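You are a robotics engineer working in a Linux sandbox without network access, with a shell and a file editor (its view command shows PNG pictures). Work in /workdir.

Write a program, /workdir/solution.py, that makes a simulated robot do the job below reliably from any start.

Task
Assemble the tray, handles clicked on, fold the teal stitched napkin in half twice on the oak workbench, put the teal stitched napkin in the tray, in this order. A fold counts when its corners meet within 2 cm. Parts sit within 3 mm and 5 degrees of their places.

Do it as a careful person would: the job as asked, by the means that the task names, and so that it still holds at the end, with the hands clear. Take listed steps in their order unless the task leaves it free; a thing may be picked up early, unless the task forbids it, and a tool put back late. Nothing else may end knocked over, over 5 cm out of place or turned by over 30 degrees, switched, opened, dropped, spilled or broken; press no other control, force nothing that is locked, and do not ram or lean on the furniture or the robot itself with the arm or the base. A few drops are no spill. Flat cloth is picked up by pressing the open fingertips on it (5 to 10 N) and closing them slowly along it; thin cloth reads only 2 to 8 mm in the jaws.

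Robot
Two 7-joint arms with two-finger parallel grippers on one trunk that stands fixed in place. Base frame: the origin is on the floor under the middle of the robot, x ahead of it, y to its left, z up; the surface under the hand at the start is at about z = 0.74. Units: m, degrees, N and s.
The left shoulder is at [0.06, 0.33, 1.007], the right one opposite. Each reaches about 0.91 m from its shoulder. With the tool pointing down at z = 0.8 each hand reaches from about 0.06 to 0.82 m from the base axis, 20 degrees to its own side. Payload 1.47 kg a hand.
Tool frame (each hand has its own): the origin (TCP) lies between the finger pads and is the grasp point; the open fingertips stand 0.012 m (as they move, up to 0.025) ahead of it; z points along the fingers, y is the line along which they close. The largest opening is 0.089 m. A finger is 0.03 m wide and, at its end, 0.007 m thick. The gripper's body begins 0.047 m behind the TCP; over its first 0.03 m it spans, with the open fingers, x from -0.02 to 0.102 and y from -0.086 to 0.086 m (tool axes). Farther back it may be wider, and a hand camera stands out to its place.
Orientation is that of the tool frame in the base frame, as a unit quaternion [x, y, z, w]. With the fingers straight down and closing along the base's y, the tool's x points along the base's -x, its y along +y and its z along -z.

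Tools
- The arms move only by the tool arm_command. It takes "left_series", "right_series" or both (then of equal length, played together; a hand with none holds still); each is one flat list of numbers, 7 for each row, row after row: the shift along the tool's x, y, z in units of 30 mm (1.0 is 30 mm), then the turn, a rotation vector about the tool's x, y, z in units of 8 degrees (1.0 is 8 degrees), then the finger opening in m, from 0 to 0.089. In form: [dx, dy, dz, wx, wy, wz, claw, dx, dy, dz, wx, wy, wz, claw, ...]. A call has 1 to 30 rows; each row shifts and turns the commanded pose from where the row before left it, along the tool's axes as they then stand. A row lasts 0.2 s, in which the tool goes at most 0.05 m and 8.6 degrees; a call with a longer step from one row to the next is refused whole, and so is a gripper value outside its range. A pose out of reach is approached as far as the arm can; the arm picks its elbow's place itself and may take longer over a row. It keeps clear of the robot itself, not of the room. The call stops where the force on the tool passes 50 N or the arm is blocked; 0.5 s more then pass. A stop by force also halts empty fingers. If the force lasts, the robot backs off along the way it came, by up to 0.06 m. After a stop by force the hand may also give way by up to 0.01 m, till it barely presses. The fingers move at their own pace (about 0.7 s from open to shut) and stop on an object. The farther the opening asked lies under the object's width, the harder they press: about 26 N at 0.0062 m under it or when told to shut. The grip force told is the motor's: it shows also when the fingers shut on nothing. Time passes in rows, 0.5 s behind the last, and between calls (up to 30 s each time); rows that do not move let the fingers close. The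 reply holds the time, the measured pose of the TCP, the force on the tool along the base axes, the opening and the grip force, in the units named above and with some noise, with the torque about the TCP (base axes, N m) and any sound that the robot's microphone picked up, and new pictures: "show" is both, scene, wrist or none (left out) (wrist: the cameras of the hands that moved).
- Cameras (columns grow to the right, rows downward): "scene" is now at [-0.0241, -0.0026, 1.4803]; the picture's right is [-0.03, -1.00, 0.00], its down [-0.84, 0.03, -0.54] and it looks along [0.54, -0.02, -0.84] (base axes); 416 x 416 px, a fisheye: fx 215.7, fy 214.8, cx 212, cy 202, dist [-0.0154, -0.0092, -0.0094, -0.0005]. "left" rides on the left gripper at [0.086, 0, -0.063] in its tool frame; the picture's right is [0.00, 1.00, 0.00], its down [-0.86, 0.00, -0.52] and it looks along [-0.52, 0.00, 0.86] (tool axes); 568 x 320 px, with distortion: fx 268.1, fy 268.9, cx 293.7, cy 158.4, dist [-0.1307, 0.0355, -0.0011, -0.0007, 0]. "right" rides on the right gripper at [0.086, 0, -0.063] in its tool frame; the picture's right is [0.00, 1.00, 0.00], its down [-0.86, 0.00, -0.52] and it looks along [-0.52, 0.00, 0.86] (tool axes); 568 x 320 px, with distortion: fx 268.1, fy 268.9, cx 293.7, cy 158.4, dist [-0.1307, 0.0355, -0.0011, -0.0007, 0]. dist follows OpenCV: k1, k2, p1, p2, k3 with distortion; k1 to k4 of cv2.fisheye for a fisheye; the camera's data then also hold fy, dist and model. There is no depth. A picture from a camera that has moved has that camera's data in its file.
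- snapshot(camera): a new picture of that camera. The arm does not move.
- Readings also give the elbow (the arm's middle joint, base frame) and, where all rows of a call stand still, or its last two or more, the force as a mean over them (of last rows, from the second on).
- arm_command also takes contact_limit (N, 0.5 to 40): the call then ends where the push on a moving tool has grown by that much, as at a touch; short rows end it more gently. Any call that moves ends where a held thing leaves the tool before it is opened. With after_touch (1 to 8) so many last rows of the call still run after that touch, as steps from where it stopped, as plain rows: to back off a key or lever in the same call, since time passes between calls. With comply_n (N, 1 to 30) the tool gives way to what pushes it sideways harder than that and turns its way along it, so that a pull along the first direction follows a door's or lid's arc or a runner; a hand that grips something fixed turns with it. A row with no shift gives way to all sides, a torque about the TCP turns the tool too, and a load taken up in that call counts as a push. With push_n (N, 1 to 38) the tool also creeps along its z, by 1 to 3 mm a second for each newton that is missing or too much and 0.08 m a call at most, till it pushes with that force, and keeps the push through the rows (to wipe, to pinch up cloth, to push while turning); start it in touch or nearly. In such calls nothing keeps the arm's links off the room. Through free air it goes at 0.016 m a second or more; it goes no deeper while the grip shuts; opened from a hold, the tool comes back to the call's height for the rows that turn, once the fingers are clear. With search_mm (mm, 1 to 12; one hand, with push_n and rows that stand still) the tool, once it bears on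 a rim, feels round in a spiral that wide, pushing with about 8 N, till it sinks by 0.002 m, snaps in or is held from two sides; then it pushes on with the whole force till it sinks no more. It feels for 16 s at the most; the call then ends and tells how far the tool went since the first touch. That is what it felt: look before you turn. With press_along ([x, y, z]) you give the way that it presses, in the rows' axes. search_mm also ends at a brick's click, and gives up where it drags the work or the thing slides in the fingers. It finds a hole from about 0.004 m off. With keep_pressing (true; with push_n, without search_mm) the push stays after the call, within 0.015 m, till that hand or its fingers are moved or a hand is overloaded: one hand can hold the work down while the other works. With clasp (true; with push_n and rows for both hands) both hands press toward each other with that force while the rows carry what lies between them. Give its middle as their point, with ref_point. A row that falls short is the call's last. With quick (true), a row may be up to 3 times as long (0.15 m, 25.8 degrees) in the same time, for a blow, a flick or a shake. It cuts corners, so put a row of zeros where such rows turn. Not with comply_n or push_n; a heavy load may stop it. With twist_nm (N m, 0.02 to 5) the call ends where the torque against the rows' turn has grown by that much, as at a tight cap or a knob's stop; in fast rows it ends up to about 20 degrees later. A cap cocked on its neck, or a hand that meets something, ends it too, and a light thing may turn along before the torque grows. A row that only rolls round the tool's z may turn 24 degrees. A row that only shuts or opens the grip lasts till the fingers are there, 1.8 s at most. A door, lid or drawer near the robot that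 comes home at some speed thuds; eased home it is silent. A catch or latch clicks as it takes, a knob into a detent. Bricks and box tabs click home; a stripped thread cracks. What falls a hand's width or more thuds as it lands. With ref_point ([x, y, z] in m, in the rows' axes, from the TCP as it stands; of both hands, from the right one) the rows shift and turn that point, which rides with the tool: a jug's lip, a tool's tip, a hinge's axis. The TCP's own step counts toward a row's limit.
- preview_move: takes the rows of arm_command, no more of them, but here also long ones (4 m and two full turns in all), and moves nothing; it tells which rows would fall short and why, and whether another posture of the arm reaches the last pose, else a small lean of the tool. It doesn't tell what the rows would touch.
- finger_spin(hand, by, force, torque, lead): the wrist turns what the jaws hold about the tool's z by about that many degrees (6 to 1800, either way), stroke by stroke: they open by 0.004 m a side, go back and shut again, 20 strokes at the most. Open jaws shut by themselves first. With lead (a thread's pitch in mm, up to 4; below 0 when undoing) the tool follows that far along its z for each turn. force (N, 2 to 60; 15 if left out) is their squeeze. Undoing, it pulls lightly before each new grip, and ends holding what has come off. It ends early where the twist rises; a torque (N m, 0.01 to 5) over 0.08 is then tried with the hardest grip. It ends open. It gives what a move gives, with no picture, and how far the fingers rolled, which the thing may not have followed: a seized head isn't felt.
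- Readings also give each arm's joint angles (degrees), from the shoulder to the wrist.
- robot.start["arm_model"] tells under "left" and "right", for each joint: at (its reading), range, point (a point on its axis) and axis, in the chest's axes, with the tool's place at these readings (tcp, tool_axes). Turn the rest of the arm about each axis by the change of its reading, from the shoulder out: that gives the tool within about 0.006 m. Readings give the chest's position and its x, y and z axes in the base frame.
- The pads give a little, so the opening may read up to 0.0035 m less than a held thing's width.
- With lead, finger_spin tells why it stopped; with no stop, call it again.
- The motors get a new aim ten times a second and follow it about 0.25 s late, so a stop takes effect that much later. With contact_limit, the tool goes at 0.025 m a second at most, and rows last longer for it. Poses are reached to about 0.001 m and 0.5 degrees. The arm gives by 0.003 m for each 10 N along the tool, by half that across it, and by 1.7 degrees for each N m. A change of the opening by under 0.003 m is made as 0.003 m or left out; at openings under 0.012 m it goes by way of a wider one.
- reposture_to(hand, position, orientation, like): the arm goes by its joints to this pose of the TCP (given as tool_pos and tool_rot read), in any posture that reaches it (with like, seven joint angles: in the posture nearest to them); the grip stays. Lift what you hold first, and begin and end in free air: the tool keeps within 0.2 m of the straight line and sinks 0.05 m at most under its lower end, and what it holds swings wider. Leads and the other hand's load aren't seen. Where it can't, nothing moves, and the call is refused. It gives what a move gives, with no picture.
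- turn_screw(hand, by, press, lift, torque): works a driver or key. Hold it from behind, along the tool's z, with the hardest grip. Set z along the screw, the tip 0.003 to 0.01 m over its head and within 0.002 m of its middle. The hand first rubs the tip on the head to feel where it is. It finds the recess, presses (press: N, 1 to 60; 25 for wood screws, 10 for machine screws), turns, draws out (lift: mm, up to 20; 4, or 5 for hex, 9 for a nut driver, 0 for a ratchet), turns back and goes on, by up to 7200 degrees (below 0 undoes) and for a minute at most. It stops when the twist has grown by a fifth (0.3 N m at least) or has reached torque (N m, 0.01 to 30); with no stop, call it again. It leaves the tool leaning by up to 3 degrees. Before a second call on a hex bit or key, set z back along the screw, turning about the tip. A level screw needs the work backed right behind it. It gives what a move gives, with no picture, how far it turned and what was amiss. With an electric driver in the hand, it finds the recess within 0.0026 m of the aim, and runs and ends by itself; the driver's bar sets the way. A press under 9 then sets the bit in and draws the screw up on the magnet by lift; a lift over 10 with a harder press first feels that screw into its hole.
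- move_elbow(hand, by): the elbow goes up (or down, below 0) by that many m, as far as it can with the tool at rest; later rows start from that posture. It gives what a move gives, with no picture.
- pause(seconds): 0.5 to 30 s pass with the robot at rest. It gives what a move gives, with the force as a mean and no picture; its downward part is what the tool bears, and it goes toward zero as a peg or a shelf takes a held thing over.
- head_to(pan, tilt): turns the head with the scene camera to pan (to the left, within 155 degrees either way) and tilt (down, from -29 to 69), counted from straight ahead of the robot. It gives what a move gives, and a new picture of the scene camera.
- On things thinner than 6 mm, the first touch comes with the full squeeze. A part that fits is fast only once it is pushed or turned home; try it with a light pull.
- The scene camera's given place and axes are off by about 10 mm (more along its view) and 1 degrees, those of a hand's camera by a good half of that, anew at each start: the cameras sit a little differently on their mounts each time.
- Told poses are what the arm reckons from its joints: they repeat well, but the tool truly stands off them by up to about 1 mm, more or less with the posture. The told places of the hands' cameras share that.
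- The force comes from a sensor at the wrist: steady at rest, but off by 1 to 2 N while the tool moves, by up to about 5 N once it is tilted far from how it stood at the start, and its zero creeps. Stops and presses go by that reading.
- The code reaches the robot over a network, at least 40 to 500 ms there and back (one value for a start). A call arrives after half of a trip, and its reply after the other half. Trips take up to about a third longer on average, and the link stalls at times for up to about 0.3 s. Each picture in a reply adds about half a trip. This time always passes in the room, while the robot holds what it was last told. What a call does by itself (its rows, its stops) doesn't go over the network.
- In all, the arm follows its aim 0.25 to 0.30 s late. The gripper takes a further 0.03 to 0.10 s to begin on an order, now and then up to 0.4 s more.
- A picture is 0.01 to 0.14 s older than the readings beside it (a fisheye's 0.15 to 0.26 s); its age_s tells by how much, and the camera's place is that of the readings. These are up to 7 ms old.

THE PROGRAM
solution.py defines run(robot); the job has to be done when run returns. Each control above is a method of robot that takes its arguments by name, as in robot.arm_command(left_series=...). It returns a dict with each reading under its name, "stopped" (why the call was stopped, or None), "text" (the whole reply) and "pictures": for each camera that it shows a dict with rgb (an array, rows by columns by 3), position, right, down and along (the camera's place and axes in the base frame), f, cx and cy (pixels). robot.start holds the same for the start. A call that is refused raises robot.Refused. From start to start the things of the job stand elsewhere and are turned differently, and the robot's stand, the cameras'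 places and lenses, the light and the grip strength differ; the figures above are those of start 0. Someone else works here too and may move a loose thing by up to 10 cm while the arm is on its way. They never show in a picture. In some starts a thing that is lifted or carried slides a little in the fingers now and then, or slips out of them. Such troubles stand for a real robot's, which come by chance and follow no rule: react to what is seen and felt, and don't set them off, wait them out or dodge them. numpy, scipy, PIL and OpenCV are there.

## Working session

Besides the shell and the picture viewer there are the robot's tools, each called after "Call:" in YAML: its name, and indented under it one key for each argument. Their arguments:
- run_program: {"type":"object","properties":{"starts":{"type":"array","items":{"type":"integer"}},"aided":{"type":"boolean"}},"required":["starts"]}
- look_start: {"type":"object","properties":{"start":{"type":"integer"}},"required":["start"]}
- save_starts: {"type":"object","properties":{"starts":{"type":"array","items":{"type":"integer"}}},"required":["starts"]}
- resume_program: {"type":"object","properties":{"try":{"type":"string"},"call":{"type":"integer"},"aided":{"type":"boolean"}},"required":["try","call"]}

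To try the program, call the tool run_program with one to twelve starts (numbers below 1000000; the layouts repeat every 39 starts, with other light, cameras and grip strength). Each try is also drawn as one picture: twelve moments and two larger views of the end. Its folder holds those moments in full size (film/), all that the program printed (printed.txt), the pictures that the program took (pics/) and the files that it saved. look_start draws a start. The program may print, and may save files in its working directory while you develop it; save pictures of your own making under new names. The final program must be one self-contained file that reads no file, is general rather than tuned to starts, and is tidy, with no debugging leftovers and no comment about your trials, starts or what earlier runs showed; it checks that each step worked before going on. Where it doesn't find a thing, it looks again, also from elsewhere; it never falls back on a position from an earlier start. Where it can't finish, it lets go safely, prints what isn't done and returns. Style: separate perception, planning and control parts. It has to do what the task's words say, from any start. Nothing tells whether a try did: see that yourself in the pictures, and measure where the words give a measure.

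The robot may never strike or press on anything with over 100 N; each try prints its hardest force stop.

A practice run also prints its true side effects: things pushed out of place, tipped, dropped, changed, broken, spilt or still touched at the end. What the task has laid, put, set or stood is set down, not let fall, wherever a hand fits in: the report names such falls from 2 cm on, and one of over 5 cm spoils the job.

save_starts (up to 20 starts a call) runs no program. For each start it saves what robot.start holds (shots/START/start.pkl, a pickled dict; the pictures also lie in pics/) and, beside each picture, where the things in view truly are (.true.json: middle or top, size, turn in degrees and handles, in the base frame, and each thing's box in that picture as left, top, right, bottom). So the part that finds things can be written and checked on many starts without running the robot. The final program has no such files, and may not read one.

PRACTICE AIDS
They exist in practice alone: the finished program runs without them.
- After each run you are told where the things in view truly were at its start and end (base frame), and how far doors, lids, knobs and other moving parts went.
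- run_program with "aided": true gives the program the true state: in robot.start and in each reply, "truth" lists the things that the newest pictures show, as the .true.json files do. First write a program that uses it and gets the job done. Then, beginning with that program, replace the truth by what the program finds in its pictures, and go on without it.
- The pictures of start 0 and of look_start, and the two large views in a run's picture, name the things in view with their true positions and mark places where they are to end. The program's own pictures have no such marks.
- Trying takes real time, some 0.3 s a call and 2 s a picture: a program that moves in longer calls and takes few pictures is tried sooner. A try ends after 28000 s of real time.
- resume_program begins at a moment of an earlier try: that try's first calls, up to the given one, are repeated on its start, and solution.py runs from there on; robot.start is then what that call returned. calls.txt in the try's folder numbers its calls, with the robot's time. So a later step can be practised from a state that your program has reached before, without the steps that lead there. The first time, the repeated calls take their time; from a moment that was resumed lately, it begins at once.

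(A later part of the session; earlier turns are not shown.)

```bash
cd /workdir && cat src/20_camera.py src/30_find.py | head -c 29000
```

```text
# ======================================================================================
# Perception: cameras and general fitting
# ======================================================================================
class Lens:
    """What is learnt about one camera: how it sits on its mount and how it renders the bench."""

    def __init__(self):
        self.error = np.zeros(6)
        self.bench_colour = None


class View:
    """One picture, with the mapping between its pixels and the base frame."""

    def __init__(self, picture, lens, opening=None):
        self.lens, self.data, self.opening = lens, picture, opening
        u, _, vt = np.linalg.svd(np.array([picture["right"], picture["down"], picture["along"]]).T)
        self.told = Pose(picture["position"], u @ vt)
        self.tool = self.told @ CAMERA_SEAT.inv()
        self.fingers = [] if opening is None else finger_boxes(self.tool, opening)
        self.rgb = picture["rgb"].astype(np.float32)
        self.height, self.width = self.rgb.shape[:2]
        self.wood = cv2.GaussianBlur(self.rgb @ np.float32([0.5, 0.5, 0.0]), (0, 0), 0.6)
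        self.logs = np.log(cv2.GaussianBlur(self.rgb, (0, 0), 0.7) + 3.0)
        if lens.bench_colour is None:
            self.learn_bench_colour()

    def learn_bench_colour(self):
        """The bench is the commonest warm colour on the level where it stands."""
        grid = np.mgrid[0.3:0.95:0.01, -0.8:0.6:0.01].reshape(2, -1).T
        pixels = self.project(np.c_[grid, np.full(len(grid), BENCH_LEVEL)])
        column, row = pixels[self.inside(pixels)].astype(int).T
        colours = self.logs[row, column]
        colours = colours[colours[:, 1] > np.percentile(colours[:, 1], 30)]
        tints = np.diff(colours, axis=1)
        support = (length(tints[:, None] - tints[None, ::5]) < 0.05).sum(1) * (tints.sum(1) < -0.15)
        self.lens.bench_colour = np.median(colours[length(tints - tints[np.argmax(support)]) < 0.05], axis=0)

    def colours(self):
        """Redness, blueness and brightness of each pixel, as log ratios to the bench's."""
        red, green, blue = np.moveaxis(self.logs - self.lens.bench_colour, -1, 0)
        return red - green, blue - green, green

    def pose(self, error=None):
        return self.told.nudged(self.lens.error if error is None else error)

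    @property
    def eye(self):
        return self.pose().p

    def _to_pixels(self, q):
        d = self.data
        k = d["dist"]
        depth = np.maximum(q[..., 2], 1e-3)
        x, y = q[..., 0] / depth, q[..., 1] / depth
        r2 = x * x + y * y
        if d["model"] == "fisheye":
            r = np.sqrt(r2) + 1e-12
            t = np.arctan(r)
            scale = t * (1 + k[0] * t ** 2 + k[1] * t ** 4 + k[2] * t ** 6 + k[3] * t ** 8) / r
            u, v = x * scale, y * scale
        else:
            bounded = np.minimum(r2, 3.0)
            scale = 1 + bounded * (k[0] + bounded * (k[1] + bounded * k[4]))
            u = x * scale + 2 * k[2] * x * y + k[3] * (r2 + 2 * x * x)
            v = y * scale + k[2] * (r2 + 2 * y * y) + 2 * k[3] * x * y
        return np.stack([u * d["f"] + d["cx"], v * d["fy"] + d["cy"]], -1)

    def project(self, points, error=None):
        return self._to_pixels(self.pose(error).inv()(points))

    def rays(self, pixels):
        """Directions (base frame) in which the camera sees these pixels."""
        pixels = np.asarray(pixels, float)
        q = np.zeros(pixels.shape[:-1] + (3,)) + Z
        for _ in range(20):
            q[..., :2] += (pixels - self._to_pixels(q)) / self.data["f"]
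        return unit(q @ self.pose().R.T)

    def on_level(self, pixels, z):
        rays = self.rays(pixels)
        return self.eye + rays * ((z - self.eye[2]) / np.minimum(rays[..., 2], -1e-3))[..., None]

    def pixels_per_metre(self, point):
        return self.data["f"] / max(self.pose().inv()(point)[2], 0.02)

    def inside(self, pixels, border=2):
        return ((pixels[..., 0] > border) & (pixels[..., 0] < self.width - 1 - border)
                & (pixels[..., 1] > border) & (pixels[..., 1] < self.height - 1 - border))

    def sees(self, points, solids=()):
        return self.inside(self.project(points), 4) & ~hidden_by([*solids, *self.fingers], self.eye, points)

    def silhouette(self, box):
        mask, points = np.zeros((self.height, self.width), np.uint8), box.skin(0.05)
        pixels = self.project(points[self.pose().inv()(points)[:, 2] > 0.01])
        if len(pixels):
            cv2.fillConvexPoly(mask, cv2.convexHull(np.round(pixels).astype(np.int32)), 1)
        return mask

    def from_above(self, image, centre, half, step, blank=0.0):
        """The image as it would look from straight above: rows along x, columns along y."""
        ticks = np.arange(-half, half + step / 2, step)
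        points = centre + ticks[:, None, None] * X + ticks[None, :, None] * Y
        pixels = self.project(points).astype(np.float32)
        flat = cv2.remap(image.astype(np.float32), pixels[..., 0], pixels[..., 1], cv2.INTER_LINEAR)
        return np.where(self.sees(points), flat, np.float32(blank)), points


def sample(image, pixels):
    return map_coordinates(image, [pixels[..., 1], pixels[..., 0]], order=1, mode="nearest")


def ramp(values, zero, one):
    return np.clip((values - zero) / (one - zero), 0.0, 1.0)


def grown(mask, pixels):
    return cv2.dilate(mask.astype(np.uint8), np.ones((2 * pixels + 1,) * 2)) > 0


def softened(residuals, scale):
    """Residuals whose squares grow slowly beyond `scale`, so that false matches count little."""
    return np.sign(residuals) * scale * np.sqrt(np.log1p((residuals / scale) ** 2))


class Edges:
    """Points on a thing's edges, with each edge's direction and the way off its bright face."""

    def __init__(self, segments, spacing=4 * MM):
        points, along, outward = [], [], []
        for a, b, out in segments:
            a, b = np.array(a) * MM, np.array(b) * MM
            count = max(3, int(round(length(b - a) / spacing)) + 1)
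            points += list(np.linspace(a, b, count))
            along += [unit(b - a)] * count
            outward += [out] * count
        self.points, self.along, self.outward = (np.array(v, float) for v in (points, along, outward))

    def match(self, view, pose, span, solids=()):
        """Look across each visible edge for the step down in brightness.

        Gives the matched model points, the picture's normals there, the pixels found and
        how many points were looked for.
        """
        keep = view.sees(pose(self.points + 0.5 * MM * self.outward), solids)
        world = pose(self.points[keep])
        pixels = view.project(world)
        tangent = view.project(world + 1e-4 * self.along[keep] @ pose.R.T) - pixels
        normal = unit(np.c_[-tangent[:, 1], tangent[:, 0]])
        away = view.project(world + 1e-4 * self.outward[keep] @ pose.R.T) - pixels
        normal *= np.sign((away * normal).sum(1))[:, None]
        offsets = np.arange(-span - 1.0, span + 1.01, 0.25)
        line = pixels[:, None] + offsets[None, :, None] * normal[:, None]
        beside = np.c_[normal[:, 1], -normal[:, 0]][:, None]
        profile = sum(sample(view.wood, line + k * beside) for k in (-1, 0, 1)) / 3
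        drop, offsets = profile[:, :-6] - profile[:, 6:], offsets[3:-3]
        best = np.clip(np.argmax(drop * np.exp(-0.35 * (offsets / span) ** 2), axis=1), 1, len(offsets) - 2)
        rows = np.arange(len(best))
        a, b, c = drop[rows, best - 1], drop[rows, best], drop[rows, best + 1]
        found = offsets[best] + 0.25 * np.clip(0.5 * (a - c) / np.minimum(a - 2 * b + c, -1e-6), -1, 1)
        good = (b > 3.0) & (np.abs(found) < span)
        return self.points[keep][good], normal[good], (pixels + found[:, None] * normal)[good], len(rows)

    def fit(self, views, guess, doubt, solids=lambda pose: (), spans=(9, 5, 2.5, 2)):
        """The pose near the guess whose edges fit the views, and the share of edges that are found.

        `doubt` tells how far off the guess may be, along and about its own axes.
        """
        scale, x = np.r_[np.array(doubt[:3]) * MM, np.radians(doubt[3:])], np.zeros(6)
        for span in spans:
            pose = guess.nudged(x * scale)
            matches = [self.match(view, pose, span, solids(pose)) for view in views]

            def misfit(x):
                return np.concatenate([edge_misfit(view, guess.nudged(x * scale), match)
                                       for view, match in zip(views, matches)])
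            x = least_squares(lambda x: np.r_[softened(misfit(x), span / 4) / 0.5, x], x, max_nfev=8).x
        return guess.nudged(x * scale), (np.abs(misfit(x)) < 1.0).sum() / max(sum(m[3] for m in matches), 20)

    def fit_near(self, views, guess, doubt, solids, radius, spacing=6 * MM):
        """The best fit from starts all round the guess, the nearest first, up to one that leaves no doubt."""
        ticks = np.arange(-(radius // spacing), radius // spacing + 1) * spacing
        best = guess, 0.0
        for x, y in sorted(itertools.product(ticks, ticks), key=length):
            best = max(best, self.fit(views, guess @ Pose([x, y, 0.0]), doubt, solids), key=lambda fit: fit[1])
            if best[1] > 0.78:
                break
        return best


def edge_misfit(view, pose, match, error=None):
    points, normal, pixels, _ = match
    return ((view.project(pose(points), error) - pixels) * normal).sum(1)


def placed(points, positions, axes):
    """Model points as they lie under each of many poses."""
    return np.einsum("nij,kj->nki", axes, points, optimize=True) + positions[:, None]


def search_poses(score, positions, axes, shift, angle, keep=60, rounds=8, brood=30):
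    """Improve the best of many random poses by ever smaller random steps; best first."""
    scores = np.concatenate([score(positions[k:k + 4000], axes[k:k + 4000]) for k in range(0, len(axes), 4000)])
    for size in 0.75 ** np.arange(rounds):
        best = np.argsort(-scores)[:keep]
        positions, axes = np.repeat(positions[best], brood, 0), np.repeat(axes[best], brood, 0)
        steps = RANDOM.normal(size=(len(axes), 6)) * size * (np.arange(len(axes)) % brood > 0)[:, None]
        positions = positions + np.einsum("nij,nj->ni", axes, steps[:, :3] * shift)
        axes = axes @ Rotation.from_rotvec(steps[:, 3:] * angle, degrees=True).as_matrix()
        scores = score(positions, axes)
        winners = scores.reshape(-1, brood).argmax(1) + brood * np.arange(len(best))
        positions, axes, scores = positions[winners], axes[winners], scores[winners]
    return [Pose(positions[k], axes[k]) for k in np.argsort(-scores)]


# ======================================================================================
# Perception: the kit and its sides
# ======================================================================================
def best_match(view, image, centre, half, yaws, pattern, reach, step):
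    """Where, within `half` of the centre, a flat pattern fits the image best; gives its score and frame."""
    seen, points = view.from_above(image, centre, half + reach, step)
    ticks = np.arange(-reach, reach + step / 2, step)
    grid = ticks[:, None, None] * X + ticks[None, :, None] * Y
    fits = []
    for yaw in yaws:
        scores = cv2.matchTemplate(seen, pattern(grid @ turn(Z, yaw)).astype(np.float32), cv2.TM_CCORR)
        row, column = np.array(np.unravel_index(np.argmax(scores), scores.shape)) + len(ticks) // 2
        fits.append((scores.max(), Pose(points[row, column], turn(Z, yaw))))
    return max(fits, key=lambda fit: fit[0])


def spot_kit(view, centre, half, yaws):
    """A first estimate of the kit's frame from the blue board round the brown base, or None."""
    def pattern(points):
        off_board = Box(Pose(), *Kit.BOARD).distance(points + Z * 3 * MM)
        base = np.abs(points).max(-1) < 0.098
        bare, beyond = (off_board < 0) & ~base, (off_board >= 0) & (off_board < 0.04)
        return bare / bare.sum() - 0.5 * base / base.sum() - beyond / beyond.sum()

    _, blue, light = view.colours()
    board = ramp(blue, 0.08, 0.24) * ramp(light, -1.5, -1.0) * ramp(light, 0.55, 0.3)
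    score, pose = best_match(view, board, at_level(centre, BENCH_LEVEL + 8 * MM), half, yaws, pattern, 0.42, 4 * MM)
    return pose.raised(-8 * MM) if score > 0.3 else None


def spot_grooves(view, guess):
    """The kit's frame as this view alone shows it, from the dark grooves of the base."""
    def pattern(points):
        x, y = np.abs(points[..., 0]), np.abs(points[..., 1])
        off = np.where(np.minimum(x, y) < 0.075, np.abs(np.maximum(x, y) - Kit.WALL_AT), 1.0)
        floor, rim = off < 3 * MM, (off > 4 * MM) & (off < 10 * MM)
        return floor / floor.sum() - rim / rim.sum()

    size = int(14 * MM * view.pixels_per_metre(guess.p)) | 1
    dark = cv2.morphologyEx(view.logs[..., 0], cv2.MORPH_BLACKHAT, np.ones((size, size)))
    yaws = guess.yaw + np.arange(-7.5, 8, 1.5)
    return best_match(view, np.minimum(dark, 0.5), guess(Z * Kit.FLOOR), 0.05, yaws, pattern, 0.105, MM)[1].raised(-Kit.FLOOR)


def groove_segments():
    for at, rim in itertools.product((-83, 83), (-1, 1)):
        yield (-76, at + 3.25 * rim, 14), (76, at + 3.25 * rim, 14), (0, -rim, 0)
        yield (at + 3.25 * rim, -76, 14), (at + 3.25 * rim, 76, 14), (-rim, 0, 0)


def top_segments(kind):
    """The rim of a side's upper face."""
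    if kind == "plain side":
        runs, ends = [(0, 34, 78.5, 34), (87.5, 34, 97, 34)], [(79.7, 1), (86.3, -1), (98, 1)]
    else:
        runs, ends = [(0, 34, 21, 34), (24, 42, 34, 42), (60, 34, 97, 34)], [(98, 1)]
    for way in (-1, 1):
        for (x0, z0, x1, z1), rim in itertools.product(runs, (-1, 1)):
            yield (way * x0, 3 * rim, z0), (way * x1, 3 * rim, z1), (0, rim, 0)
        for x, out in ends:
            yield (way * x, -1.5, 34), (way * x, 1.5, 34), (way * out, 0, 0)
        if kind == "notched side":
            yield (way * 22.5, -1.5, 42), (way * 22.5, 1.5, 42), (-way, 0, 0)


def pad_segments(opening, rear=-14.7, tip=10.0):
    """The rims of the wide-open finger pads that stand out against the bench."""
    for y in (-opening / 2 / MM, opening / 2 / MM):
        yield (rear, y, -9), (rear, y, 6), (1, 0, 0)
        yield (-10, y, tip), (9, y, tip), (0, 0, -1)


GROOVES = Edges(groove_segments())
SIDE_TOPS = {kind: Edges(top_segments(kind)) for kind in ("plain side", "notched side")}


def calibrate(views, kit, doubt):
    """Find how the camera sits on its mount, together with the kit's frame, from the grooves and the open fingers.

    `doubt` tells how far off the kit's frame may be in x, y, z (mm) and yaw.
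    """
    lens, solids, pads = views[0].lens, kit.uprights(), Edges(pad_segments(views[0].opening), 0.5 * MM)
    scale, x = np.r_[[6 * MM] * 3, [0.012] * 3, np.array(doubt[:3]) * MM, np.radians(doubt[3])], np.zeros(10)

    def frame(x):
        return kit.pose.nudged(np.r_[x[6:9] * scale[6:9], 0.0, 0.0, x[9] * scale[9]])

    def misfit(x):
        error = x[:6] * scale[:6]
        return np.concatenate([edge_misfit(view, frame(x), match, error) for view, match in zip(views, grooves)]
                              + [edge_misfit(view, view.tool, match, error) for view, match in zip(views, fingers)])

    grooves, fingers = [GROOVES.match(view, spot_grooves(view, kit.pose), 6) for view in views], []
    x = least_squares(lambda x: np.r_[misfit(x) / 2, x], x, max_nfev=10).x
    for span in (8, 5, 3, 2, 1.5):
        lens.error = x[:6] * scale[:6]
        grooves = [GROOVES.match(view, frame(x), min(span, 5), solids) for view in views]
        fingers = [pads.match(view, view.tool, span + 2) for view in views]
        x = least_squares(lambda x: np.r_[softened(misfit(x), span / 3) / 0.5, x], x, max_nfev=8).x
    lens.error = x[:6] * scale[:6]
    return frame(x), (np.abs(misfit(x)) < 1.0).sum() / sum(match[3] for match in grooves + fingers)


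def free_bench(view, level):
    """Points of the bench, each with its distance from whatever is not bare bench."""
    red, blue, _ = view.colours()
    bare, points = view.from_above(np.hypot(red, blue) < 0.12, np.array([0.5, 0.0, level]), 0.6, 5 * MM)
    bare = cv2.medianBlur((bare > 0.5).astype(np.uint8), 3)
    return points.reshape(-1, 3), cv2.distanceTransform(bare, cv2.DIST_L2, 5).ravel() * 5 * MM


def fit_tray(views, kit, radius):
    """The tray's frame from its free grooves and the walls that stand in the others."""
    walls = [side for side in kit.sides if side.fitted]
    feet = [kit.pose.inv()(side.pose.p) for side in kit.sides]
    segments = [(a, b, out) for a, b, out in groove_segments()
                if all(length(foot - np.add(a, b) * MM / 2) > 0.014 for foot in feet)]
    for side in walls:
        segments += [(side.place(np.array(a) * MM) / MM, side.place(np.array(b) * MM) / MM, side.place.R @ out)
                     for a, b, out in top_segments(side.kind)]
    loose = [box for part in kit.parts if not part.fitted for box in part.boxes()]

    def solids(pose):
        return loose + [box for part in kit.parts if part.fitted for box in part.boxes(pose @ part.place)]
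    return Edges(segments).fit_near(views, kit.pose, (4, 4, 0.05, 0.01, 0.01, 2.5), solids, radius)


def fit_standing_side(views, side, kit):
    """The pose of a side that stands about where it is thought to, and the share of its edges that are found."""
    solids, edges = kit.uprights(side), SIDE_TOPS[side.kind]
    pose, share = edges.fit_near(views, side.pose.upright(), (5, 4, 3, 0.01, 2, 3), lambda at: solids + side.boxes(at), 0.013)
    floor = min(kit.level + np.array(Kit.LEVELS) * MM, key=lambda level: abs(level - MM - pose.p[2]))
    if pose.tilt < 0.8 and abs(floor - MM - pose.p[2]) < 2.5 * MM:
        standing = Pose(at_level(pose.p, floor), pose.upright().R)
        pose, _ = edges.fit(views, standing, (2, 2, 0.01, 0.01, 0.01, 1), lambda at: solids + side.boxes(at), (3, 2))
    return pose, share


def side_outline(kind):
    """Points round both faces of a side, and the direction of its edge at each."""
    if kind == "plain side":
        corners = [(0, 0), (98, 0), (98, 34), (86.3, 34), (86.3, 17), (79.7, 17), (79.7, 34), (0, 34)]
    else:
        corners = [(0, 0), (79.7, 0), (79.7, 17), (86.3, 17), (86.3, 0), (98, 0), (98, 34), (58, 34), (35, 42),
                   (22.5, 42), (22.5, 34), (0, 34)]
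    points, along = [], []
    for (a, b), way, y in itertools.product(zip(corners, corners[1:]), (-1, 1), (-3, 3)):
        a, b = (np.array([way * x, y, z]) * MM for x, z in (a, b))
        count = int(np.ceil(length(b - a) / 0.021))
        points += [a + (b - a) * (k + 0.5) / count for k in range(count)]
        along += [unit(b - a)] * count
    return np.array(points), np.array(along)


class EdgeField:
    """The edges in a view that nothing known accounts for, with their directions as doubled angles."""

    def __init__(self, view, kit, without):
        self.view = view
        red, blue, light = view.colours()
        slopes = [cv2.Sobel(image, cv2.CV_32F, 1, 0) + 1j * cv2.Sobel(image, cv2.CV_32F, 0, 1)
                  for image in (cv2.GaussianBlur(channel, (0, 0), 0.7) for channel in (light, blue - red))]
        doubled = -sum(slope ** 2 for slope in slopes)
        self.raw = doubled / (np.abs(doubled) + 8 * np.median(np.abs(doubled)))
        self.known = grown((light > 0.25) & (blue > 0.2), 3)
        self.known[:3] = self.known[-3:] = self.known[:, :3] = self.known[:, -3:] = True
        for box in [*kit.uprights(without), *view.fingers]:
            self.known |= grown(view.silhouette(box), 3 if box in view.fingers else 1)
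        lines = [(a, b) for a, b, _ in groove_segments()] + [
            edge for (x, y0, y1, z) in ((110, -385, 115, 3), (98, -98, 98, 10), (103, -103, 103, 10))
            for edge in itertools.pairwise([(x, y0, z), (x, y1, z), (-x, y1, z), (-x, y0, z), (x, y0, z)])]
        drawn = np.zeros(self.known.shape, np.uint8)
        for a, b in lines:
            cv2.polylines(drawn, [np.round(view.project(kit.pose(np.linspace(a, b, 20) * MM))).astype(np.int32)], False, 1, 5)
        self.known |= drawn > 0
        self.smooth(1.0)

    def smooth(self, blur):
        free = np.where(self.known, 0, self.raw)
        self.field = cv2.GaussianBlur(free.real, (0, 0), blur) + 1j * cv2.GaussianBlur(free.imag, (0, 0), blur)

    def support(self, points, ahead):
        """How strongly the view shows an edge at each point, running towards the point ahead of it."""
        pixels = self.view.project(points)
        step = (self.view.project(ahead) - pixels) @ [1, 1j]
        column, row = np.moveaxis(np.clip(np.round(pixels), 0, [self.view.width - 1, self.view.height - 1]).astype(int), -1, 0)
        return (self.field[row, column] * np.conj(step / (np.abs(step) + 1e-9)) ** 2).real

    def lines(self, count, level):
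        """Random lines in space that would show as the view's straight edges: a point and a direction for each."""
        self.smooth(4.0)
        weights = np.abs(self.field).ravel().astype(float) ** 4 * np.abs(self.raw.ravel()) + 1e-15
        row, column = np.unravel_index(RANDOM.choice(len(weights), count, p=weights / weights.sum()), self.field.shape)
        angle, pixels = np.angle(self.field[row, column]) / 2, np.c_[column, row].astype(float)
        points = self.view.on_level(pixels, level + RANDOM.uniform(0.0, 0.065, count))
        across = np.cross(points - self.view.eye, self.view.rays(pixels + np.c_[np.cos(angle), np.sin(angle)]))
        pitch = RANDOM.normal(0.0, 0.12, count) * RANDOM.integers(0, 2, count)
        return points, unit(unit(np.cross(across, Z)) + pitch[:, None] * unit(np.cross(across, np.cross(across, Z))))


def find_side(views, side, kit):
    """The pose of a side that lies or leans in any way, and how well the views show it."""
    fields, count = [EdgeField(view, kit, side) for view in views], 8000
    points, along = side_outline(side.kind)
    starts, ways = (np.concatenate(v) for v in zip(*(field.lines(count, kit.level) for field in fields)))
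    level = unit(np.cross(Z, ways))
    rolls = Rotation.from_rotvec(RANDOM.uniform(-2.0, 2.0, (len(ways), 1)) * X).as_matrix()
    axes = np.stack([ways, level, np.cross(ways, level)], -1) @ rolls
    positions = starts - np.einsum("nij,nj->ni", axes, RANDOM.choice(points[np.abs(along[:, 0]) > 0.99], len(ways)))
    chosen = slice(None, None, 3)

    def score(positions, axes):
        here, ahead = (placed(model[chosen], positions, axes) for model in (points, points + MM * along))
        sunk = np.maximum(kit.level - MM - here[..., 2].min(1), 0.0)
        return sum(field.support(here, ahead).mean(1) for field in fields) / len(fields) - 20 * sunk

    for field in fields:
        field.smooth(2.5)
    poses = search_poses(score, positions, axes, np.array([12, 2, 2]) * MM, np.array([20, 1.5, 1.5]), rounds=4)[:20]
    poses += [pose.turned(pose.R[:, 0], 180, pose(side.centre)) for pose in poses]
    chosen = slice(None)
    for field in fields:
        field.smooth(0.8)
    positions, axes = np.array([pose.p for pose in poses]), np.array([pose.R for pose in poses])
    best = search_poses(score, positions, axes, np.array([6, 2, 2]) * MM, np.array([12, 1, 1]), rounds=10)[0]
    return best, score(best.p[None], best.R[None])[0]


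# ======================================================================================
# Perception: the handles
# ======================================================================================
CLIP_CORNERS = np.array(list(itertools.product((-22, 22), (-5, 5), (0, 14)))) * MM
BAIL_LINE = np.array([(way * x, 0, z) for way in (-1, 1)
                      for x, z in [(17, 13), (17, 27), (16.2, 30), (14, 32.2), (11, 33)][::-way]]) * MM
BAIL_RADIUS = 2.5 * MM
HANDLE_POINTS = np.array([(x, y, z) for x in (-20, -10, 0, 10, 20) for y, z in ((-3, 2.5), (3, 2.5), (0, 12))]
                         + [(x, 0, z) for x in (-17, 17) for z in (18, 23, 28)]
                         + [(x, 0, 33) for x in (-12, -6, 0, 6, 12)]) * MM


def brass(view):
    """How yellow each pixel is, from 0 (no more than wood) to 1."""
    _, blue, light = view.colours()
    return ramp((1 - np.exp(blue)) / (0.35 + 0.5 * np.exp(-light)), 0.12, 0.30)


def spot_handles(view, level):
    """Where the view shows patches of brass."""
    count, _, sizes, centres = cv2.connectedComponentsWithStats((brass(view) > 0.6).astype(np.uint8))
    spots = [(view.on_level(centres[k], level), sizes[k, cv2.CC_STAT_AREA]) for k in range(1, count)]
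    return [point for point, area in sorted(spots, key=lambda spot: -spot[1])
            if area / view.pixels_per_metre(point) ** 2 > 70e-6 and 0.1 < point[0] < 1.1 and abs(point[1]) < 1.0]


def handle_cover(view, pose, pixels):
    """How much of each pixel a handle at this pose would fill."""
    corners = view.project(pose(CLIP_CORNERS))
    hull = corners[cv2.convexHull(corners.astype(np.float32), returnPoints=False)[:, 0]]
    sides = unit(np.roll(hull, -1, 0) - hull)
    normals = np.c_[sides[:, 1], -sides[:, 0]]
    normals *= np.sign(((hull - hull.mean(0)) * normals).sum(1))[:, None]
    outside = (pixels @ normals.T - (hull * normals).sum(1)).max(1)
    line, radius = view.project(pose(BAIL_LINE)), BAIL_RADIUS * view.pixels_per_metre(pose(Z * 0.025))
    for a, b in zip(line, line[1:]):
        t = np.clip((pixels - a) @ (b - a) / max((b - a) @ (b - a), 1e-9), 0.0, 1.0)
        outside = np.minimum(outside, length(pixels - a - t[:, None] * (b - a)) - radius)
    return 0.5 - 0.5 * np.tanh(outside / 1.2)


class BrassPatch:
    """The brass that one view shows round a point, and where something else may hide it."""

    def __init__(self, view, centre, solids, others=(), radius=0.045):
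        self.view, self.scale = view, view.pixels_per_metre(centre)
        self.stride = max(1, round(MM * self.scale))
        ticks = np.arange(-int(radius * self.scale), int(radius * self.scale) + 1, self.stride)
        grid = np.stack(np.meshgrid(ticks, ticks), -1) + np.round(view.project(centre))
        self.corner, inside = grid[0, 0], view.inside(grid, 0)
        shown = sample(brass(view), grid) * inside
        behind = view.eye + view.rays(grid) * (length(centre - view.eye) + 0.012)
        unsure = hidden_by([*solids, *view.fingers], view.eye, behind) | (sample(view.colours()[2], grid) < -1.5)
        unsure = grown(unsure, 1) & (shown < 0.6) | ~inside
        for other in others:
            unsure |= handle_cover(view, other, grid.reshape(-1, 2)).reshape(unsure.shape) > 0.1
        lit = (shown > 0.6) & ~unsure
        near = grown(lit, 5) & ~unsure
        self.lit, self.pixels, self.shown = grid[lit], grid[near], shown[near]
        self.samples = self.lit[::max(1, len(self.lit) // 24)]
        self.map = np.pad(cv2.GaussianBlur(np.where(unsure, 0.45, shown), (0, 0), 1.3)[1:-1, 1:-1], 1)

    def agreement(self, points):
        """For each set of model points: how well it lies on the brass, and how much of the brass it explains."""
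        pixels = (self.view.project(points) - self.corner).astype(np.float32)
        cells = np.clip(np.round(pixels / self.stride).astype(int), 0, len(self.map) - 1)
        samples = (self.samples - self.corner).astype(np.float32)
        squares = ((pixels ** 2).sum(-1)[..., None] - 2 * pixels @ samples.T).min(1) + (samples ** 2).sum(1)
        explained = ramp(np.sqrt(np.abs(squares)) / self.scale, 9 * MM, 3.5 * MM).sum(1) / max(len(samples), 1)
        return self.map[cells[..., 1], cells[..., 0]].mean(1) + explained

    def misfit(self, pose):
        return handle_cover(self.view, pose, self.pixels) - self.shown


def fit_handle(patches, guess, doubt=(8, 8, 8, 25, 25, 25)):
    """The pose near the guess whose outline fits the brass, and the share of the outline that is filled."""
    scale = np.r_[np.array(doubt[:3]) * MM, np.radians(doubt[3:])]
    x = least_squares(lambda x: np.concatenate([patch.misfit(guess.nudged(x * scale)) for patch in patches] + [x]),
                      np.zeros(6), max_nfev=15, ftol=1e-3).x
    pose = guess.nudged(x * scale)
    cover = np.concatenate([handle_cover(patch.view, pose, patch.pixels) for patch in patches])
    shown = np.concatenate([patch.shown for patch in patches])
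    return pose, np.minimum(cover, shown).sum() / max(cover.sum(), 100.0), np.sum((cover - shown) ** 2)


def find_handle(views, centre, kit, others=(), without=None):
    """The pose of a handle that lies in any way near the centre, or None."""
    solids = [box for box in kit.uprights(without) if not any(box.distance(o.p) < 0.03 for o in others)]
    patches = [BrassPatch(view, centre, solids, others) for view in views]
    richest = max(patches, key=lambda patch: len(patch.lit))
    if len(richest.lit) < 40:
        return None
    count = 20000
    axes = Rotation.random(count, random_state=RANDOM).as_matrix()
    seen = richest.view.on_level(RANDOM.choice(richest.lit, count), ce
```

```bash
cd /workdir && cat src/20_camera.py src/30_find.py | tail -c +29001; cat src/40_plan.py src/90_run.py dev/devtools.py dev/build.sh dev/ev.sh
```

```text
ntre[2] + RANDOM.uniform(-0.012, 0.018, count))
    positions = seen - np.einsum("nij,nj->ni", axes, RANDOM.choice(HANDLE_POINTS, count))

    def score(positions, axes):
        points = placed(HANDLE_POINTS, positions, axes)
        sunk = np.maximum(kit.level - points[..., 2].min(1), 0.0)
        return sum(patch.agreement(points) for patch in patches) / len(patches) - 30 * sunk

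    choices = []
    for pose in search_poses(score, positions, axes, 3 * MM, 12.0):
        if len(choices) < 4 and all(angle_between(pose.R[:, 2], other.R[:, 2]) > 25
                                    or abs(pose.R[:, 0] @ other.R[:, 0]) < 0.9 for other in choices):
            choices.append(pose)
    pose, share, _ = min((fit_handle(patches, choice) for choice in choices), key=lambda fit: fit[2])
    return pose if share > 0.75 else None


# ======================================================================================
# Planning: what an arm can reach, where it looks from, how it grips and which way it goes
# ======================================================================================
class Reach:
    """One arm's kinematics."""

    WRIST_BACK, WRIST_OFFSET, STRETCH = 0.247, 0.076, 0.6485

    def __init__(self, readings, hand):
        model = readings["arm_model"][hand]
        chest = Pose(readings["chest position"], np.array(readings["chest axes"]).T)
        self.points, self.axes = chest(model["point"]), unit(model["axis"]) @ chest.R.T
        self.shoulder, self.zero_angles = self.points[0], np.radians(model["at"])
        self.zero_tool = chest @ Pose(model["tcp"], np.array(model["tool_axes"]).T)
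        self.limits = np.array(model["range"], float)

    def to_wrist(self, pose):
        return pose.p - self.WRIST_BACK * pose.R[:, 2] - self.shoulder

    def spare(self, pose):
        """How much farther the arm could stretch at this pose of the tool."""
        v = self.to_wrist(pose)
        along = v @ pose.R[:, 2]
        return self.STRETCH - np.hypot(along, np.sqrt(max(v @ v - along ** 2, 0.0)) - self.WRIST_OFFSET)

    def roll(self, pose):
        """The tool's turn away from facing straight out from the shoulder."""
        return wrap(self._split(pose.R)[0] - heading(self.to_wrist(pose)))

    @staticmethod
    def _split(R):
        """Axes as (facing, lean): the upright tool's heading and the turn that leans it."""
        axis = np.array([R[1, 2], -R[0, 2], 0.0])
        lean = unit(axis) * np.arctan2(length(axis), -R[2, 2])
        return heading(rotation(lean).T @ R[:, 0]), lean

    def _forward(self, angles):
        frame, points, axes = Pose(), [], []
        for point, axis, angle in zip(self.points, self.axes, angles - self.zero_angles):
            points.append(frame(point))
            axes.append(frame.R @ axis)
            R = rotation(axis * angle)
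            frame = frame @ Pose(point - R @ point, R)
        return frame @ self.zero_tool, np.array(points), np.array(axes)

    def angles(self, goal):
        """Joint angles for the pose with the elbow straight up, whatever the joints' limits."""
        angles = np.radians([heading(self.to_wrist(goal)), 20.0, 0.0, 110.0, 0.0, 50.0, -self.roll(goal)])
        for _ in range(40):
            tool, points, axes = self._forward(angles)
            error = np.r_[goal.p - tool.p, 0.3 * rotation_vector(goal.R @ tool.R.T)]
            if length(error) < 2 * MM:
                break
            jacobian = np.r_[np.cross(axes, tool.p - points).T, 0.3 * axes.T] * [1, 1, 0, 1, 1, 1, 1]
            step = jacobian.T @ np.linalg.solve(jacobian @ jacobian.T + 1e-4 * np.eye(6), error)
            angles = angles + step * min(1.0, 0.3 / max(np.abs(step).max(), 1e-9))
        return np.degrees(angles)

    def nearly_allows(self, pose):
        return self.spare(pose) > 3 * MM and abs(self.roll(pose)) < 150

    def allows(self, pose):
        if not self.nearly_allows(pose):
            return False
        angles = self.angles(pose)
        return bool(np.all((angles > self.limits[:, 0] + 1) & (angles < self.limits[:, 1] - 1)) and abs(angles[6]) < 155)

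    def between(self, a, b, step, count=1):
        """Poses from a (left out) to b; the wrist goes the way round that keeps it in range."""
        (facing, lean_a), (facing_b, lean_b) = self._split(a.R), self._split(b.R)
        swing = self.roll(b) - self.roll(a)
        swing += wrap(facing_b - facing - swing)
        angle = abs(swing) + np.degrees(length(lean_b - lean_a))
        count = int(max(count, np.ceil(length(b.p - a.p) / step), np.ceil(angle / 8.0)))
        return [Pose(a.p + t * (b.p - a.p), rotation(lean_a + t * (lean_b - lean_a)) @ tool_axes(facing + t * swing))
                for t in np.arange(1, count + 1) / count]

    def leaned_in(self, pose, about, spare=0.012):
        """The pose, leaned about a point towards the shoulder as far as the reach needs."""
        axis = np.cross(Z, at_level(self.shoulder - about, 0.0))
        for degrees in range(0, 60, 4):
            leaned = pose.turned(axis, degrees, about)
            if self.spare(leaned) > spare:
                break
        return leaned


def plan_view(reach, outline, solids, target, distance, facing, slant=0.0, aside=0.0):
    """A pose from which the hand camera looks at the target; `slant` tips its view towards `facing`."""
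    sight, axes = unit(CAMERA_SEAT.R[:, 2] + 0.12 * X), tool_axes(facing, slant + 25.0)
    for farther in np.arange(0.0, 0.2, 0.015):
        pose = Pose(target - axes @ (CAMERA_SEAT.p + sight * (distance + farther) + aside * Y), axes)
        pose = reach.leaned_in(pose, target)
        if keeps_clear(pose(outline), solids, 0.02):
            break
    return pose


def plan_route(reach, start, goal, outline, solids, margin=8 * MM):
    """Waypoints to the goal: straight if that is clear, else over what is in the way, as low as may be."""
    def clear(a, b):
        return all(keeps_clear(pose(outline), solids, margin) for pose in [a] + reach.between(a, b, 0.015))

    if clear(start, goal):
        return [goal]
    for rise in np.arange(0.0, 0.16, 0.012):
        level = max(start.p[2], goal.p[2]) + rise
        up, over = (Pose(at_level(pose.p, level), pose.R) for pose in (start, goal))
        if clear(up, over):
            break
    return [up, over, goal]


class Grasp:
    """How a part is gripped: the tool's pose in its frame, the width between the jaws, and their opening before."""

    def __init__(self, tip, axes, width, opening):
        self.tool = Pose(tip - axes[:, 2] * fingertip_depth(width), axes)
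        self.width, self.opening = width, opening

    def has_room(self, pose, solids):
        """Whether the gripper, open and shut, is clear of the solids with the part at this pose."""
        tool = pose @ self.tool
        return all(keeps_clear(tool(gripper_outline(opening)), solids, MM) for opening in (self.width, self.opening))

    def covers(self, points):
        """The share of these points of the part that lie between the pads."""
        local = self.tool.inv()(points)
        return np.mean((np.abs(local[:, 0]) < 14.5 * MM) & (local[:, 2] < fingertip_depth(self.width) - 0.7 * MM))


def top_grasp(part, offset, facing=0.0, lean=0.0, low=None):
    """A grip across the part's thickness from over its top; `low` is the height of the fingertips on it."""
    low = low or (2.5 * MM if part.kind == "handle" else 12 * MM)
    tip = [offset, 0.0, low + 0.015 * abs(np.sin(np.radians(lean)))]
    return Grasp(tip, tool_axes(facing, lean), part.thickness, part.thickness + 0.02)


def plan_fitting(reach, part, place, solids):
    """A grasp with which the part can be taken as it stands and put in its place, and the pose to put it at."""
    if part.pose.tilt > (25 if part.kind == "handle" else 50):
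        return None
    is_side = part.kind != "handle"
    offsets = (0.0, -0.02, 0.02, -0.04, 0.04, -0.06, 0.06) if is_side else (0.0,)
    lows = (12 * MM, 21 * MM) if is_side else (2.5 * MM, 7 * MM)
    options = []
    for offset, facing, lean, low in itertools.product(offsets, (0, 180), range(-16, 49, 8), lows):
        grasp = top_grasp(part, offset, facing, lean, low)
        pick = part.pose @ grasp.tool
        if not (reach.nearly_allows(pick) and reach.nearly_allows(pick.raised(0.05))):
            continue
        for goal, tilt in itertools.product((place, place.reversed()), (0, -3, 3, -5, 5) if part.kind == "plain side" else (0,)):
            goal = goal.turned(goal.R[:, 0], tilt)
            put = goal @ grasp.tool
            if reach.nearly_allows(put) and reach.nearly_allows(put.raised(0.05)):
                stretch = max(0.02 - min(reach.spare(pick), reach.spare(put)), 0.0)
                cost = (abs(offset) / 0.02 + abs(lean) / 16 + abs(tilt) / 2 + 3 * (low > lows[0]) + stretch / 0.008
                        + (reach.roll(pick) / 90) ** 2 + (reach.roll(put) / 90) ** 2)
                options.append((cost, grasp, goal))
    for _, grasp, goal in sorted(options, key=lambda option: option[0])[:150]:
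        if all(grasp.has_room(pose, solids) and reach.allows(pose @ grasp.tool) for pose in (part.pose, goal)):
            return grasp, goal
    return None


def holds(part):
    """Pairs of faces by which a part can be gripped: their middle, half extent, direction and distance (mm)."""
    if part.kind == "handle":
        return [(7 * Z, (0, 4.5, 6.5), X, 44), (17.7 * Z, (9, 0.3, 0), Z, 35.5), (7 * Z, (9, 0, 6), Y, 10)]
    return ([(17 * Z + x * X, (9, 2.5, 0), Z, 34) for x in (0, -72, 72)]
            + [(z * Z + x * X, (9, 0, 7), Y, 6) for x in (0, -45, 45) for z in (8, 26)])


def can_be_passed_on(part, closing, axes, centre):
    """Whether a grip leaves the other hand room to take the part from over its top."""
    if part.kind == "handle":
        return closing is X and axes[2, 0] < 0 and -0.12 < axes[2, 2] < 0.45
    return closing is Z and abs(axes[0, 2]) < 0.3 and centre @ axes[:, 0] > -1


def plan_loose_grasp(reach, part, solids):
    """The best grasp on a part that lies anyhow, and whether it can be handed over from it."""
    down, options = -part.pose.R[2], []
    grid = np.array(list(itertools.product((-1, -0.33, 0.33, 1), repeat=3)))
    for (centre, extent, closing, width), spin, skew, way in itertools.product(
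            holds(part), (0, -12, 12, -25, 25, -38, 38), (0, -6, 6), (-1, 1)):
        if abs(closing @ down) > 0.7:
            continue
        approach = turn(closing, spin) @ unit(down - (down @ closing) * closing)
        axes = np.c_[np.cross(way * closing, approach), way * closing, approach] @ turn(X, skew)
        tool = part.pose @ Grasp(centre * MM, axes, width * MM, None).tool
        if not (reach.allows(tool) and reach.spare(tool.raised(0.04)) > 8 * MM):
            continue
        passable = can_be_passed_on(part, closing, axes, centre)
        faces = [(centre + side * closing * width / 2 + grid * extent) * MM for side in (-1, 1)]
        for depth, aside, slack in itertools.product(np.arange(-3.0, 8.0, 1.2), (0, -5, 5, -10, 10, -15, 15), (20, 9)):
            grasp = Grasp((centre + axes @ [aside, 0.0, depth]) * MM, axes, width * MM, (width + slack) * MM)
            covered = min(grasp.covers(face) for face in faces)
            cost = (abs(spin) / 15 + abs(skew) / 5 + abs(aside) / 8 + (20 - slack) / 8 + depth / 10 + 5 * (1 - covered)
                    + 3 * abs(closing @ down) + abs(centre[0]) / 50 + 5 * (not passable))
            if covered > 0.3:
                options.append((cost, grasp, passable))
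    for _, grasp, passable in sorted(options, key=lambda option: option[0]):
        if grasp.has_room(part.pose, solids):
            return grasp, passable
    raise Mishap(f"there is no room to grip the {part.kind}")


def plan_handover(part, grasp, spot):
    """Where the right hand holds the part out, and the left hand's grasp on it there."""
    held = Pose(spot + Z * 0.06, turn(X, -0.55 * angle_between(-grasp.tool.R[:, 2], Z)))
    held = max((held, held.reversed()), key=lambda pose: (pose @ grasp.tool).p[2] - pose(part.centre)[2])
    if part.kind == "handle":
        return held, top_grasp(part, 0.0, 0 if held.R[0, 0] > 0 else 180, low=4 * MM)
    away = -np.sign(grasp.tool.R[0, 0])
    offset = grasp.tool(Z * 0.024)[0] + away * 0.07
    return held, top_grasp(part, offset, 0 if away > 0 else 180, low=14 * MM)


def plan_spot(bench, kit, part):
    """A free place on the bench that both hands reach with ease."""
    points, room = bench
    needed = 0.07 if part.kind == "handle" else 0.125
    for other in kit.parts:
        if other is not part:
            room = np.minimum(room, length((points - other.middle)[:, :2]) - (0.02 if other.kind == "handle" else 0.1))
    cost = length((points[:, :2] - [0.42, -0.06]) * [1.5, 1.0]) + 10 * np.maximum(needed - room, 0.0)
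    return at_level(points[np.argmin(cost)], kit.level)


def run(robot):
    place = Workplace(robot)
    tray = TrayBuilder(place, Scout(place))
    steps = [("looking over the bench", tray.survey), ("fitting the tray's sides", tray.fit_sides),
             ("clicking the handles on", tray.fit_handles)]
    for done, (_, step) in enumerate(steps):
        try:
            step()
        except (Failed, Mishap) as reason:
            print(f"Stopped: {reason}. Not done: {', '.join(name for name, _ in steps[done:])}.")
            return

# ---- development only ----
import sys, builtins, pickle, time, os, json, traceback, functools
_log=open('log.txt','w'); _S={'n':0,'t':0.0,'truth':[],'meta':{}}
def print(*a,**k):
    builtins.print(f"[{_S['n']} {_S['t']:.0f}]",*a,file=_log,flush=True,**k)
def truth(name): return [t for t in _S['truth'] if name in t['name']]
def mm(v): return np.round(np.asarray(v)*1000,1).tolist()
def fp(p): return None if p is None else f"{mm(p.p)} yaw {p.yaw:.1f} tilt {p.tilt:.1f}"
def mm6(p): return f"{mm(p.p)} {np.degrees(rotation_vector(p.R)).round(2).tolist()}"
def variant():
    import fcntl
    with open('/workdir/dev/queue.txt','r+') as f:
        fcntl.flock(f,fcntl.LOCK_EX); ls=f.read().split('\n'); f.seek(0); f.truncate(); f.write('\n'.join(ls[1:]))
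    print('VARIANT',ls[0]); return eval('dict('+ls[0]+')')
_known=('stopped','text','clock','pictures','truth','chest position','chest axes','head pan, tilt','arm_model')
class Recorder:
    def __init__(s,robot):
        s.r=robot; s.Refused=robot.Refused; s.start=dict(robot.start)
        if 'arm_model' not in s.start: s.start['arm_model']=pickle.load(open('/workdir/shots/0/start.pkl','rb'))['arm_model']
        _S['truth']=s.start.get('truth',[]); s.meta=open('meta.jsonl','w')
    def __getattr__(s,name):
        def f(**k):
            _S['n']+=1
            try: r=getattr(s.r,name)(**k)
            except s.Refused as e: print('REFUSED',name,e); raise
            _S['t']=r.get('clock',_S['t'])
            if r.get('pictures'): _S['truth']=r.get('truth',[])
            odd={q:v for q,v in r.items() if q not in _known and not q.startswith(('left_','right_')) and 'joints allow' not in q and q!='taken' and not q.startswith('stopped in')}
            opts={q:v for q,v in k.items() if not q.endswith('series') and q not in('press_along','like','orientation')}
            hands=[h for h in('left','right') if h+'_series' in k or k.get('hand')==h]
            if name!='snapshot': print('  .',name[:5],opts or '',*[f"{h[0]}{mm(r[h+'_tool_pos'])} F{r[h+'_force']} w{r[h+'_grip_width']*1000:.1f} J{np.round(r[h+'_joint angles']).astype(int).tolist()}".replace(', ',',') for h in hands],(r['stopped'] or '')[:90])
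            if odd: print('ODD',odd)
            s.meta.write(json.dumps(dict(n=_S['n'],name=name,t=_S['t'],w={h:r.get(h+'_grip_width') for h in('left','right')},truth=r.get('truth') if r.get('pictures') else None))+'\n'); s.meta.flush()
            return r
        return f
def trace(owner,name,after=None,before=None):
    g=globals(); fn=g[name] if owner is None else getattr(owner,name)
    @functools.wraps(fn)
    def w(*a,**k):
        if before: print('>',name,before(*a,**k))
        t=time.process_time(); r=fn(*a,**k)
        if after:
            try: print('<',name,after(r,*a,**k),f'({time.process_time()-t:.1f}s)')
            except Exception: print('trace error',traceback.format_exc()[-300:])
        return r
    if owner is None: g[name]=w
    else: setattr(owner,name,w)
def near_truth(name,p):
    ts=truth(name)
    if not ts: return 'no truth'
    t=min(ts,key=lambda t:length(np.array(t['centre'])-p)); return f"err {mm(p-np.array(t['centre']))} true yaw {t['yaw']} tilt {t['tilt']}"
def keep_state(place,tag):
    pickle.dump(dict(kit=place.kit and (place.kit.pose.p,place.kit.pose.R,[(q.kind,q.pose.p,q.pose.R,q.fitted) for q in place.kit.parts]),lens={a:(l.error,l.bench_colour) for a,l in(('left',place.left.lens),('right',place.right.lens),('scene',place.head_lens))}),open(f'state_{tag}.pkl','wb'))
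trace(None,'calibrate',lambda r,v,kit,d:f"{mm(v[0].lens.error[:3])} {np.degrees(v[0].lens.error[3:]).round(2)} share {r[1]:.2f} {near_truth('napkin tray',r[0](Z*0.010))} yaw {r[0].yaw:.2f}")
trace(None,'fit_tray',lambda r,v,kit,*a,**k:f"share {r[1]:.2f} d {mm(r[0].p-kit.pose.p)} {r[0].yaw:.2f} {near_truth('napkin tray',r[0](Z*0.010))}")
trace(None,'fit_standing_side',lambda r,v,side,*a,**k:f"share {r[1]:.2f} {fp(r[0])} {near_truth(side.kind.split()[0],r[0](Z*(0.017 if 'plain' in side.kind else 0.021)))}")
trace(None,'find_side',lambda r,v,side,*a,**k:f"score {r[1]:.2f} {fp(r[0])} {near_truth(side.kind.split()[0],r[0](Z*(0.017 if 'plain' in side.kind else 0.021)))}")
trace(None,'find_handle',lambda r,*a,**k:r and f"{fp(r)} {near_truth('handle',r(Z*0.018))}")
_fh=fit_handle
def fit_handle(patches,guess,*doubt):
    r=_fh(patches,guess,*doubt)
    if sys._getframe(1).f_code.co_name!='<genexpr>': print('< fit_handle',f"cost {r[2]:.0f} share {r[1]:.2f} d {mm6(guess.inv()@r[0])} {near_truth('handle',r[0](Z*0.018))}")
    return r
trace(None,'plan_fitting',lambda r,reach,part,*a:r and f"{part.kind} tip {mm(r[0].tool(Z*0.0245))} lean {angle_between(r[0].tool.R[:,2],-Z):.0f} tilt {r[1].tilt:.0f} spare {reach.spare(r[1]@r[0].tool)*1000:.0f} roll {reach.roll(part.pose@r[0].tool):.0f} {reach.roll(r[1]@r[0].tool):.0f} goal {mm((r[1]@r[0].tool).p)}")
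trace(None,'plan_loose_grasp',lambda r,reach,part,*a:f"{r[1]} w {mm(r[0].width)} op {mm(r[0].opening)} tip {mm(r[0].tool(Z*fingertip_depth(r[0].width)))} z {r[0].tool.R[:,2].round(2)} roll {reach.roll(part.pose@r[0].tool):.0f}")
trace(None,'plan_spot',lambda r,*a:mm(r))
trace(TrayBuilder,'is_home',lambda r,s,p:f"{r} {p.kind} {fp((s.kit.pose@p.place).inv()@p.pose)}")
trace(TrayBuilder,'push_home',lambda r,s,p,h:f"off {mm(s.arm.pose.p-h.p)}",lambda s,p,h:f"{mm(s.arm.pose.p-h.p)} rot {np.degrees(rotation_vector(s.arm.pose.R@h.R.T)).round(2)}")
trace(TrayBuilder,'slide_in',lambda r,s,w:f"{r} {w.round(1)}")
TrayBuilder.ATTEMPTS=2
trace(TrayBuilder,'survey',lambda r,s:keep_state(s.place,'survey'))
trace(TrayBuilder,'fit_sides',lambda r,s:keep_state(s.place,'sides'))
trace(TrayBuilder,'fit_handles',lambda r,s:keep_state(s.place,'handles'))
_run=run
def run(robot):
    try: (globals().get('experiment') or _run)(Recorder(robot))
    except Exception: print('CRASH',traceback.format_exc())
    print('END')
#!/bin/bash
# usage: build.sh            final build
#        build.sh dev [x.py] build with logging (and an experiment)
cd /workdir
if [ -z "$1" ]; then cat src/*.py > solution.py; else shift; cat src/*.py dev/devtools.py "$@" > solution.py; fi
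cat src/*.py > dev/sol.py
python3 -m py_compile solution.py
#!/bin/bash
# ev.sh run [width] [extra-regex] : events only
grep -v -E "^\[[0-9 ]*\]   \. ${3:+|$3}" /workdir/runs/$1/log.txt | sed 's/, /,/g; s/ ([0-9.]*s)$//; s/ true yaw/ ty/; s/ tilt/ t/g; s/fit_standing_side/side/; s/ share//' | cut -c1-${2:-130}
```

```bash
cd /workdir && dev/build.sh dev
```

```text
(no output)
```

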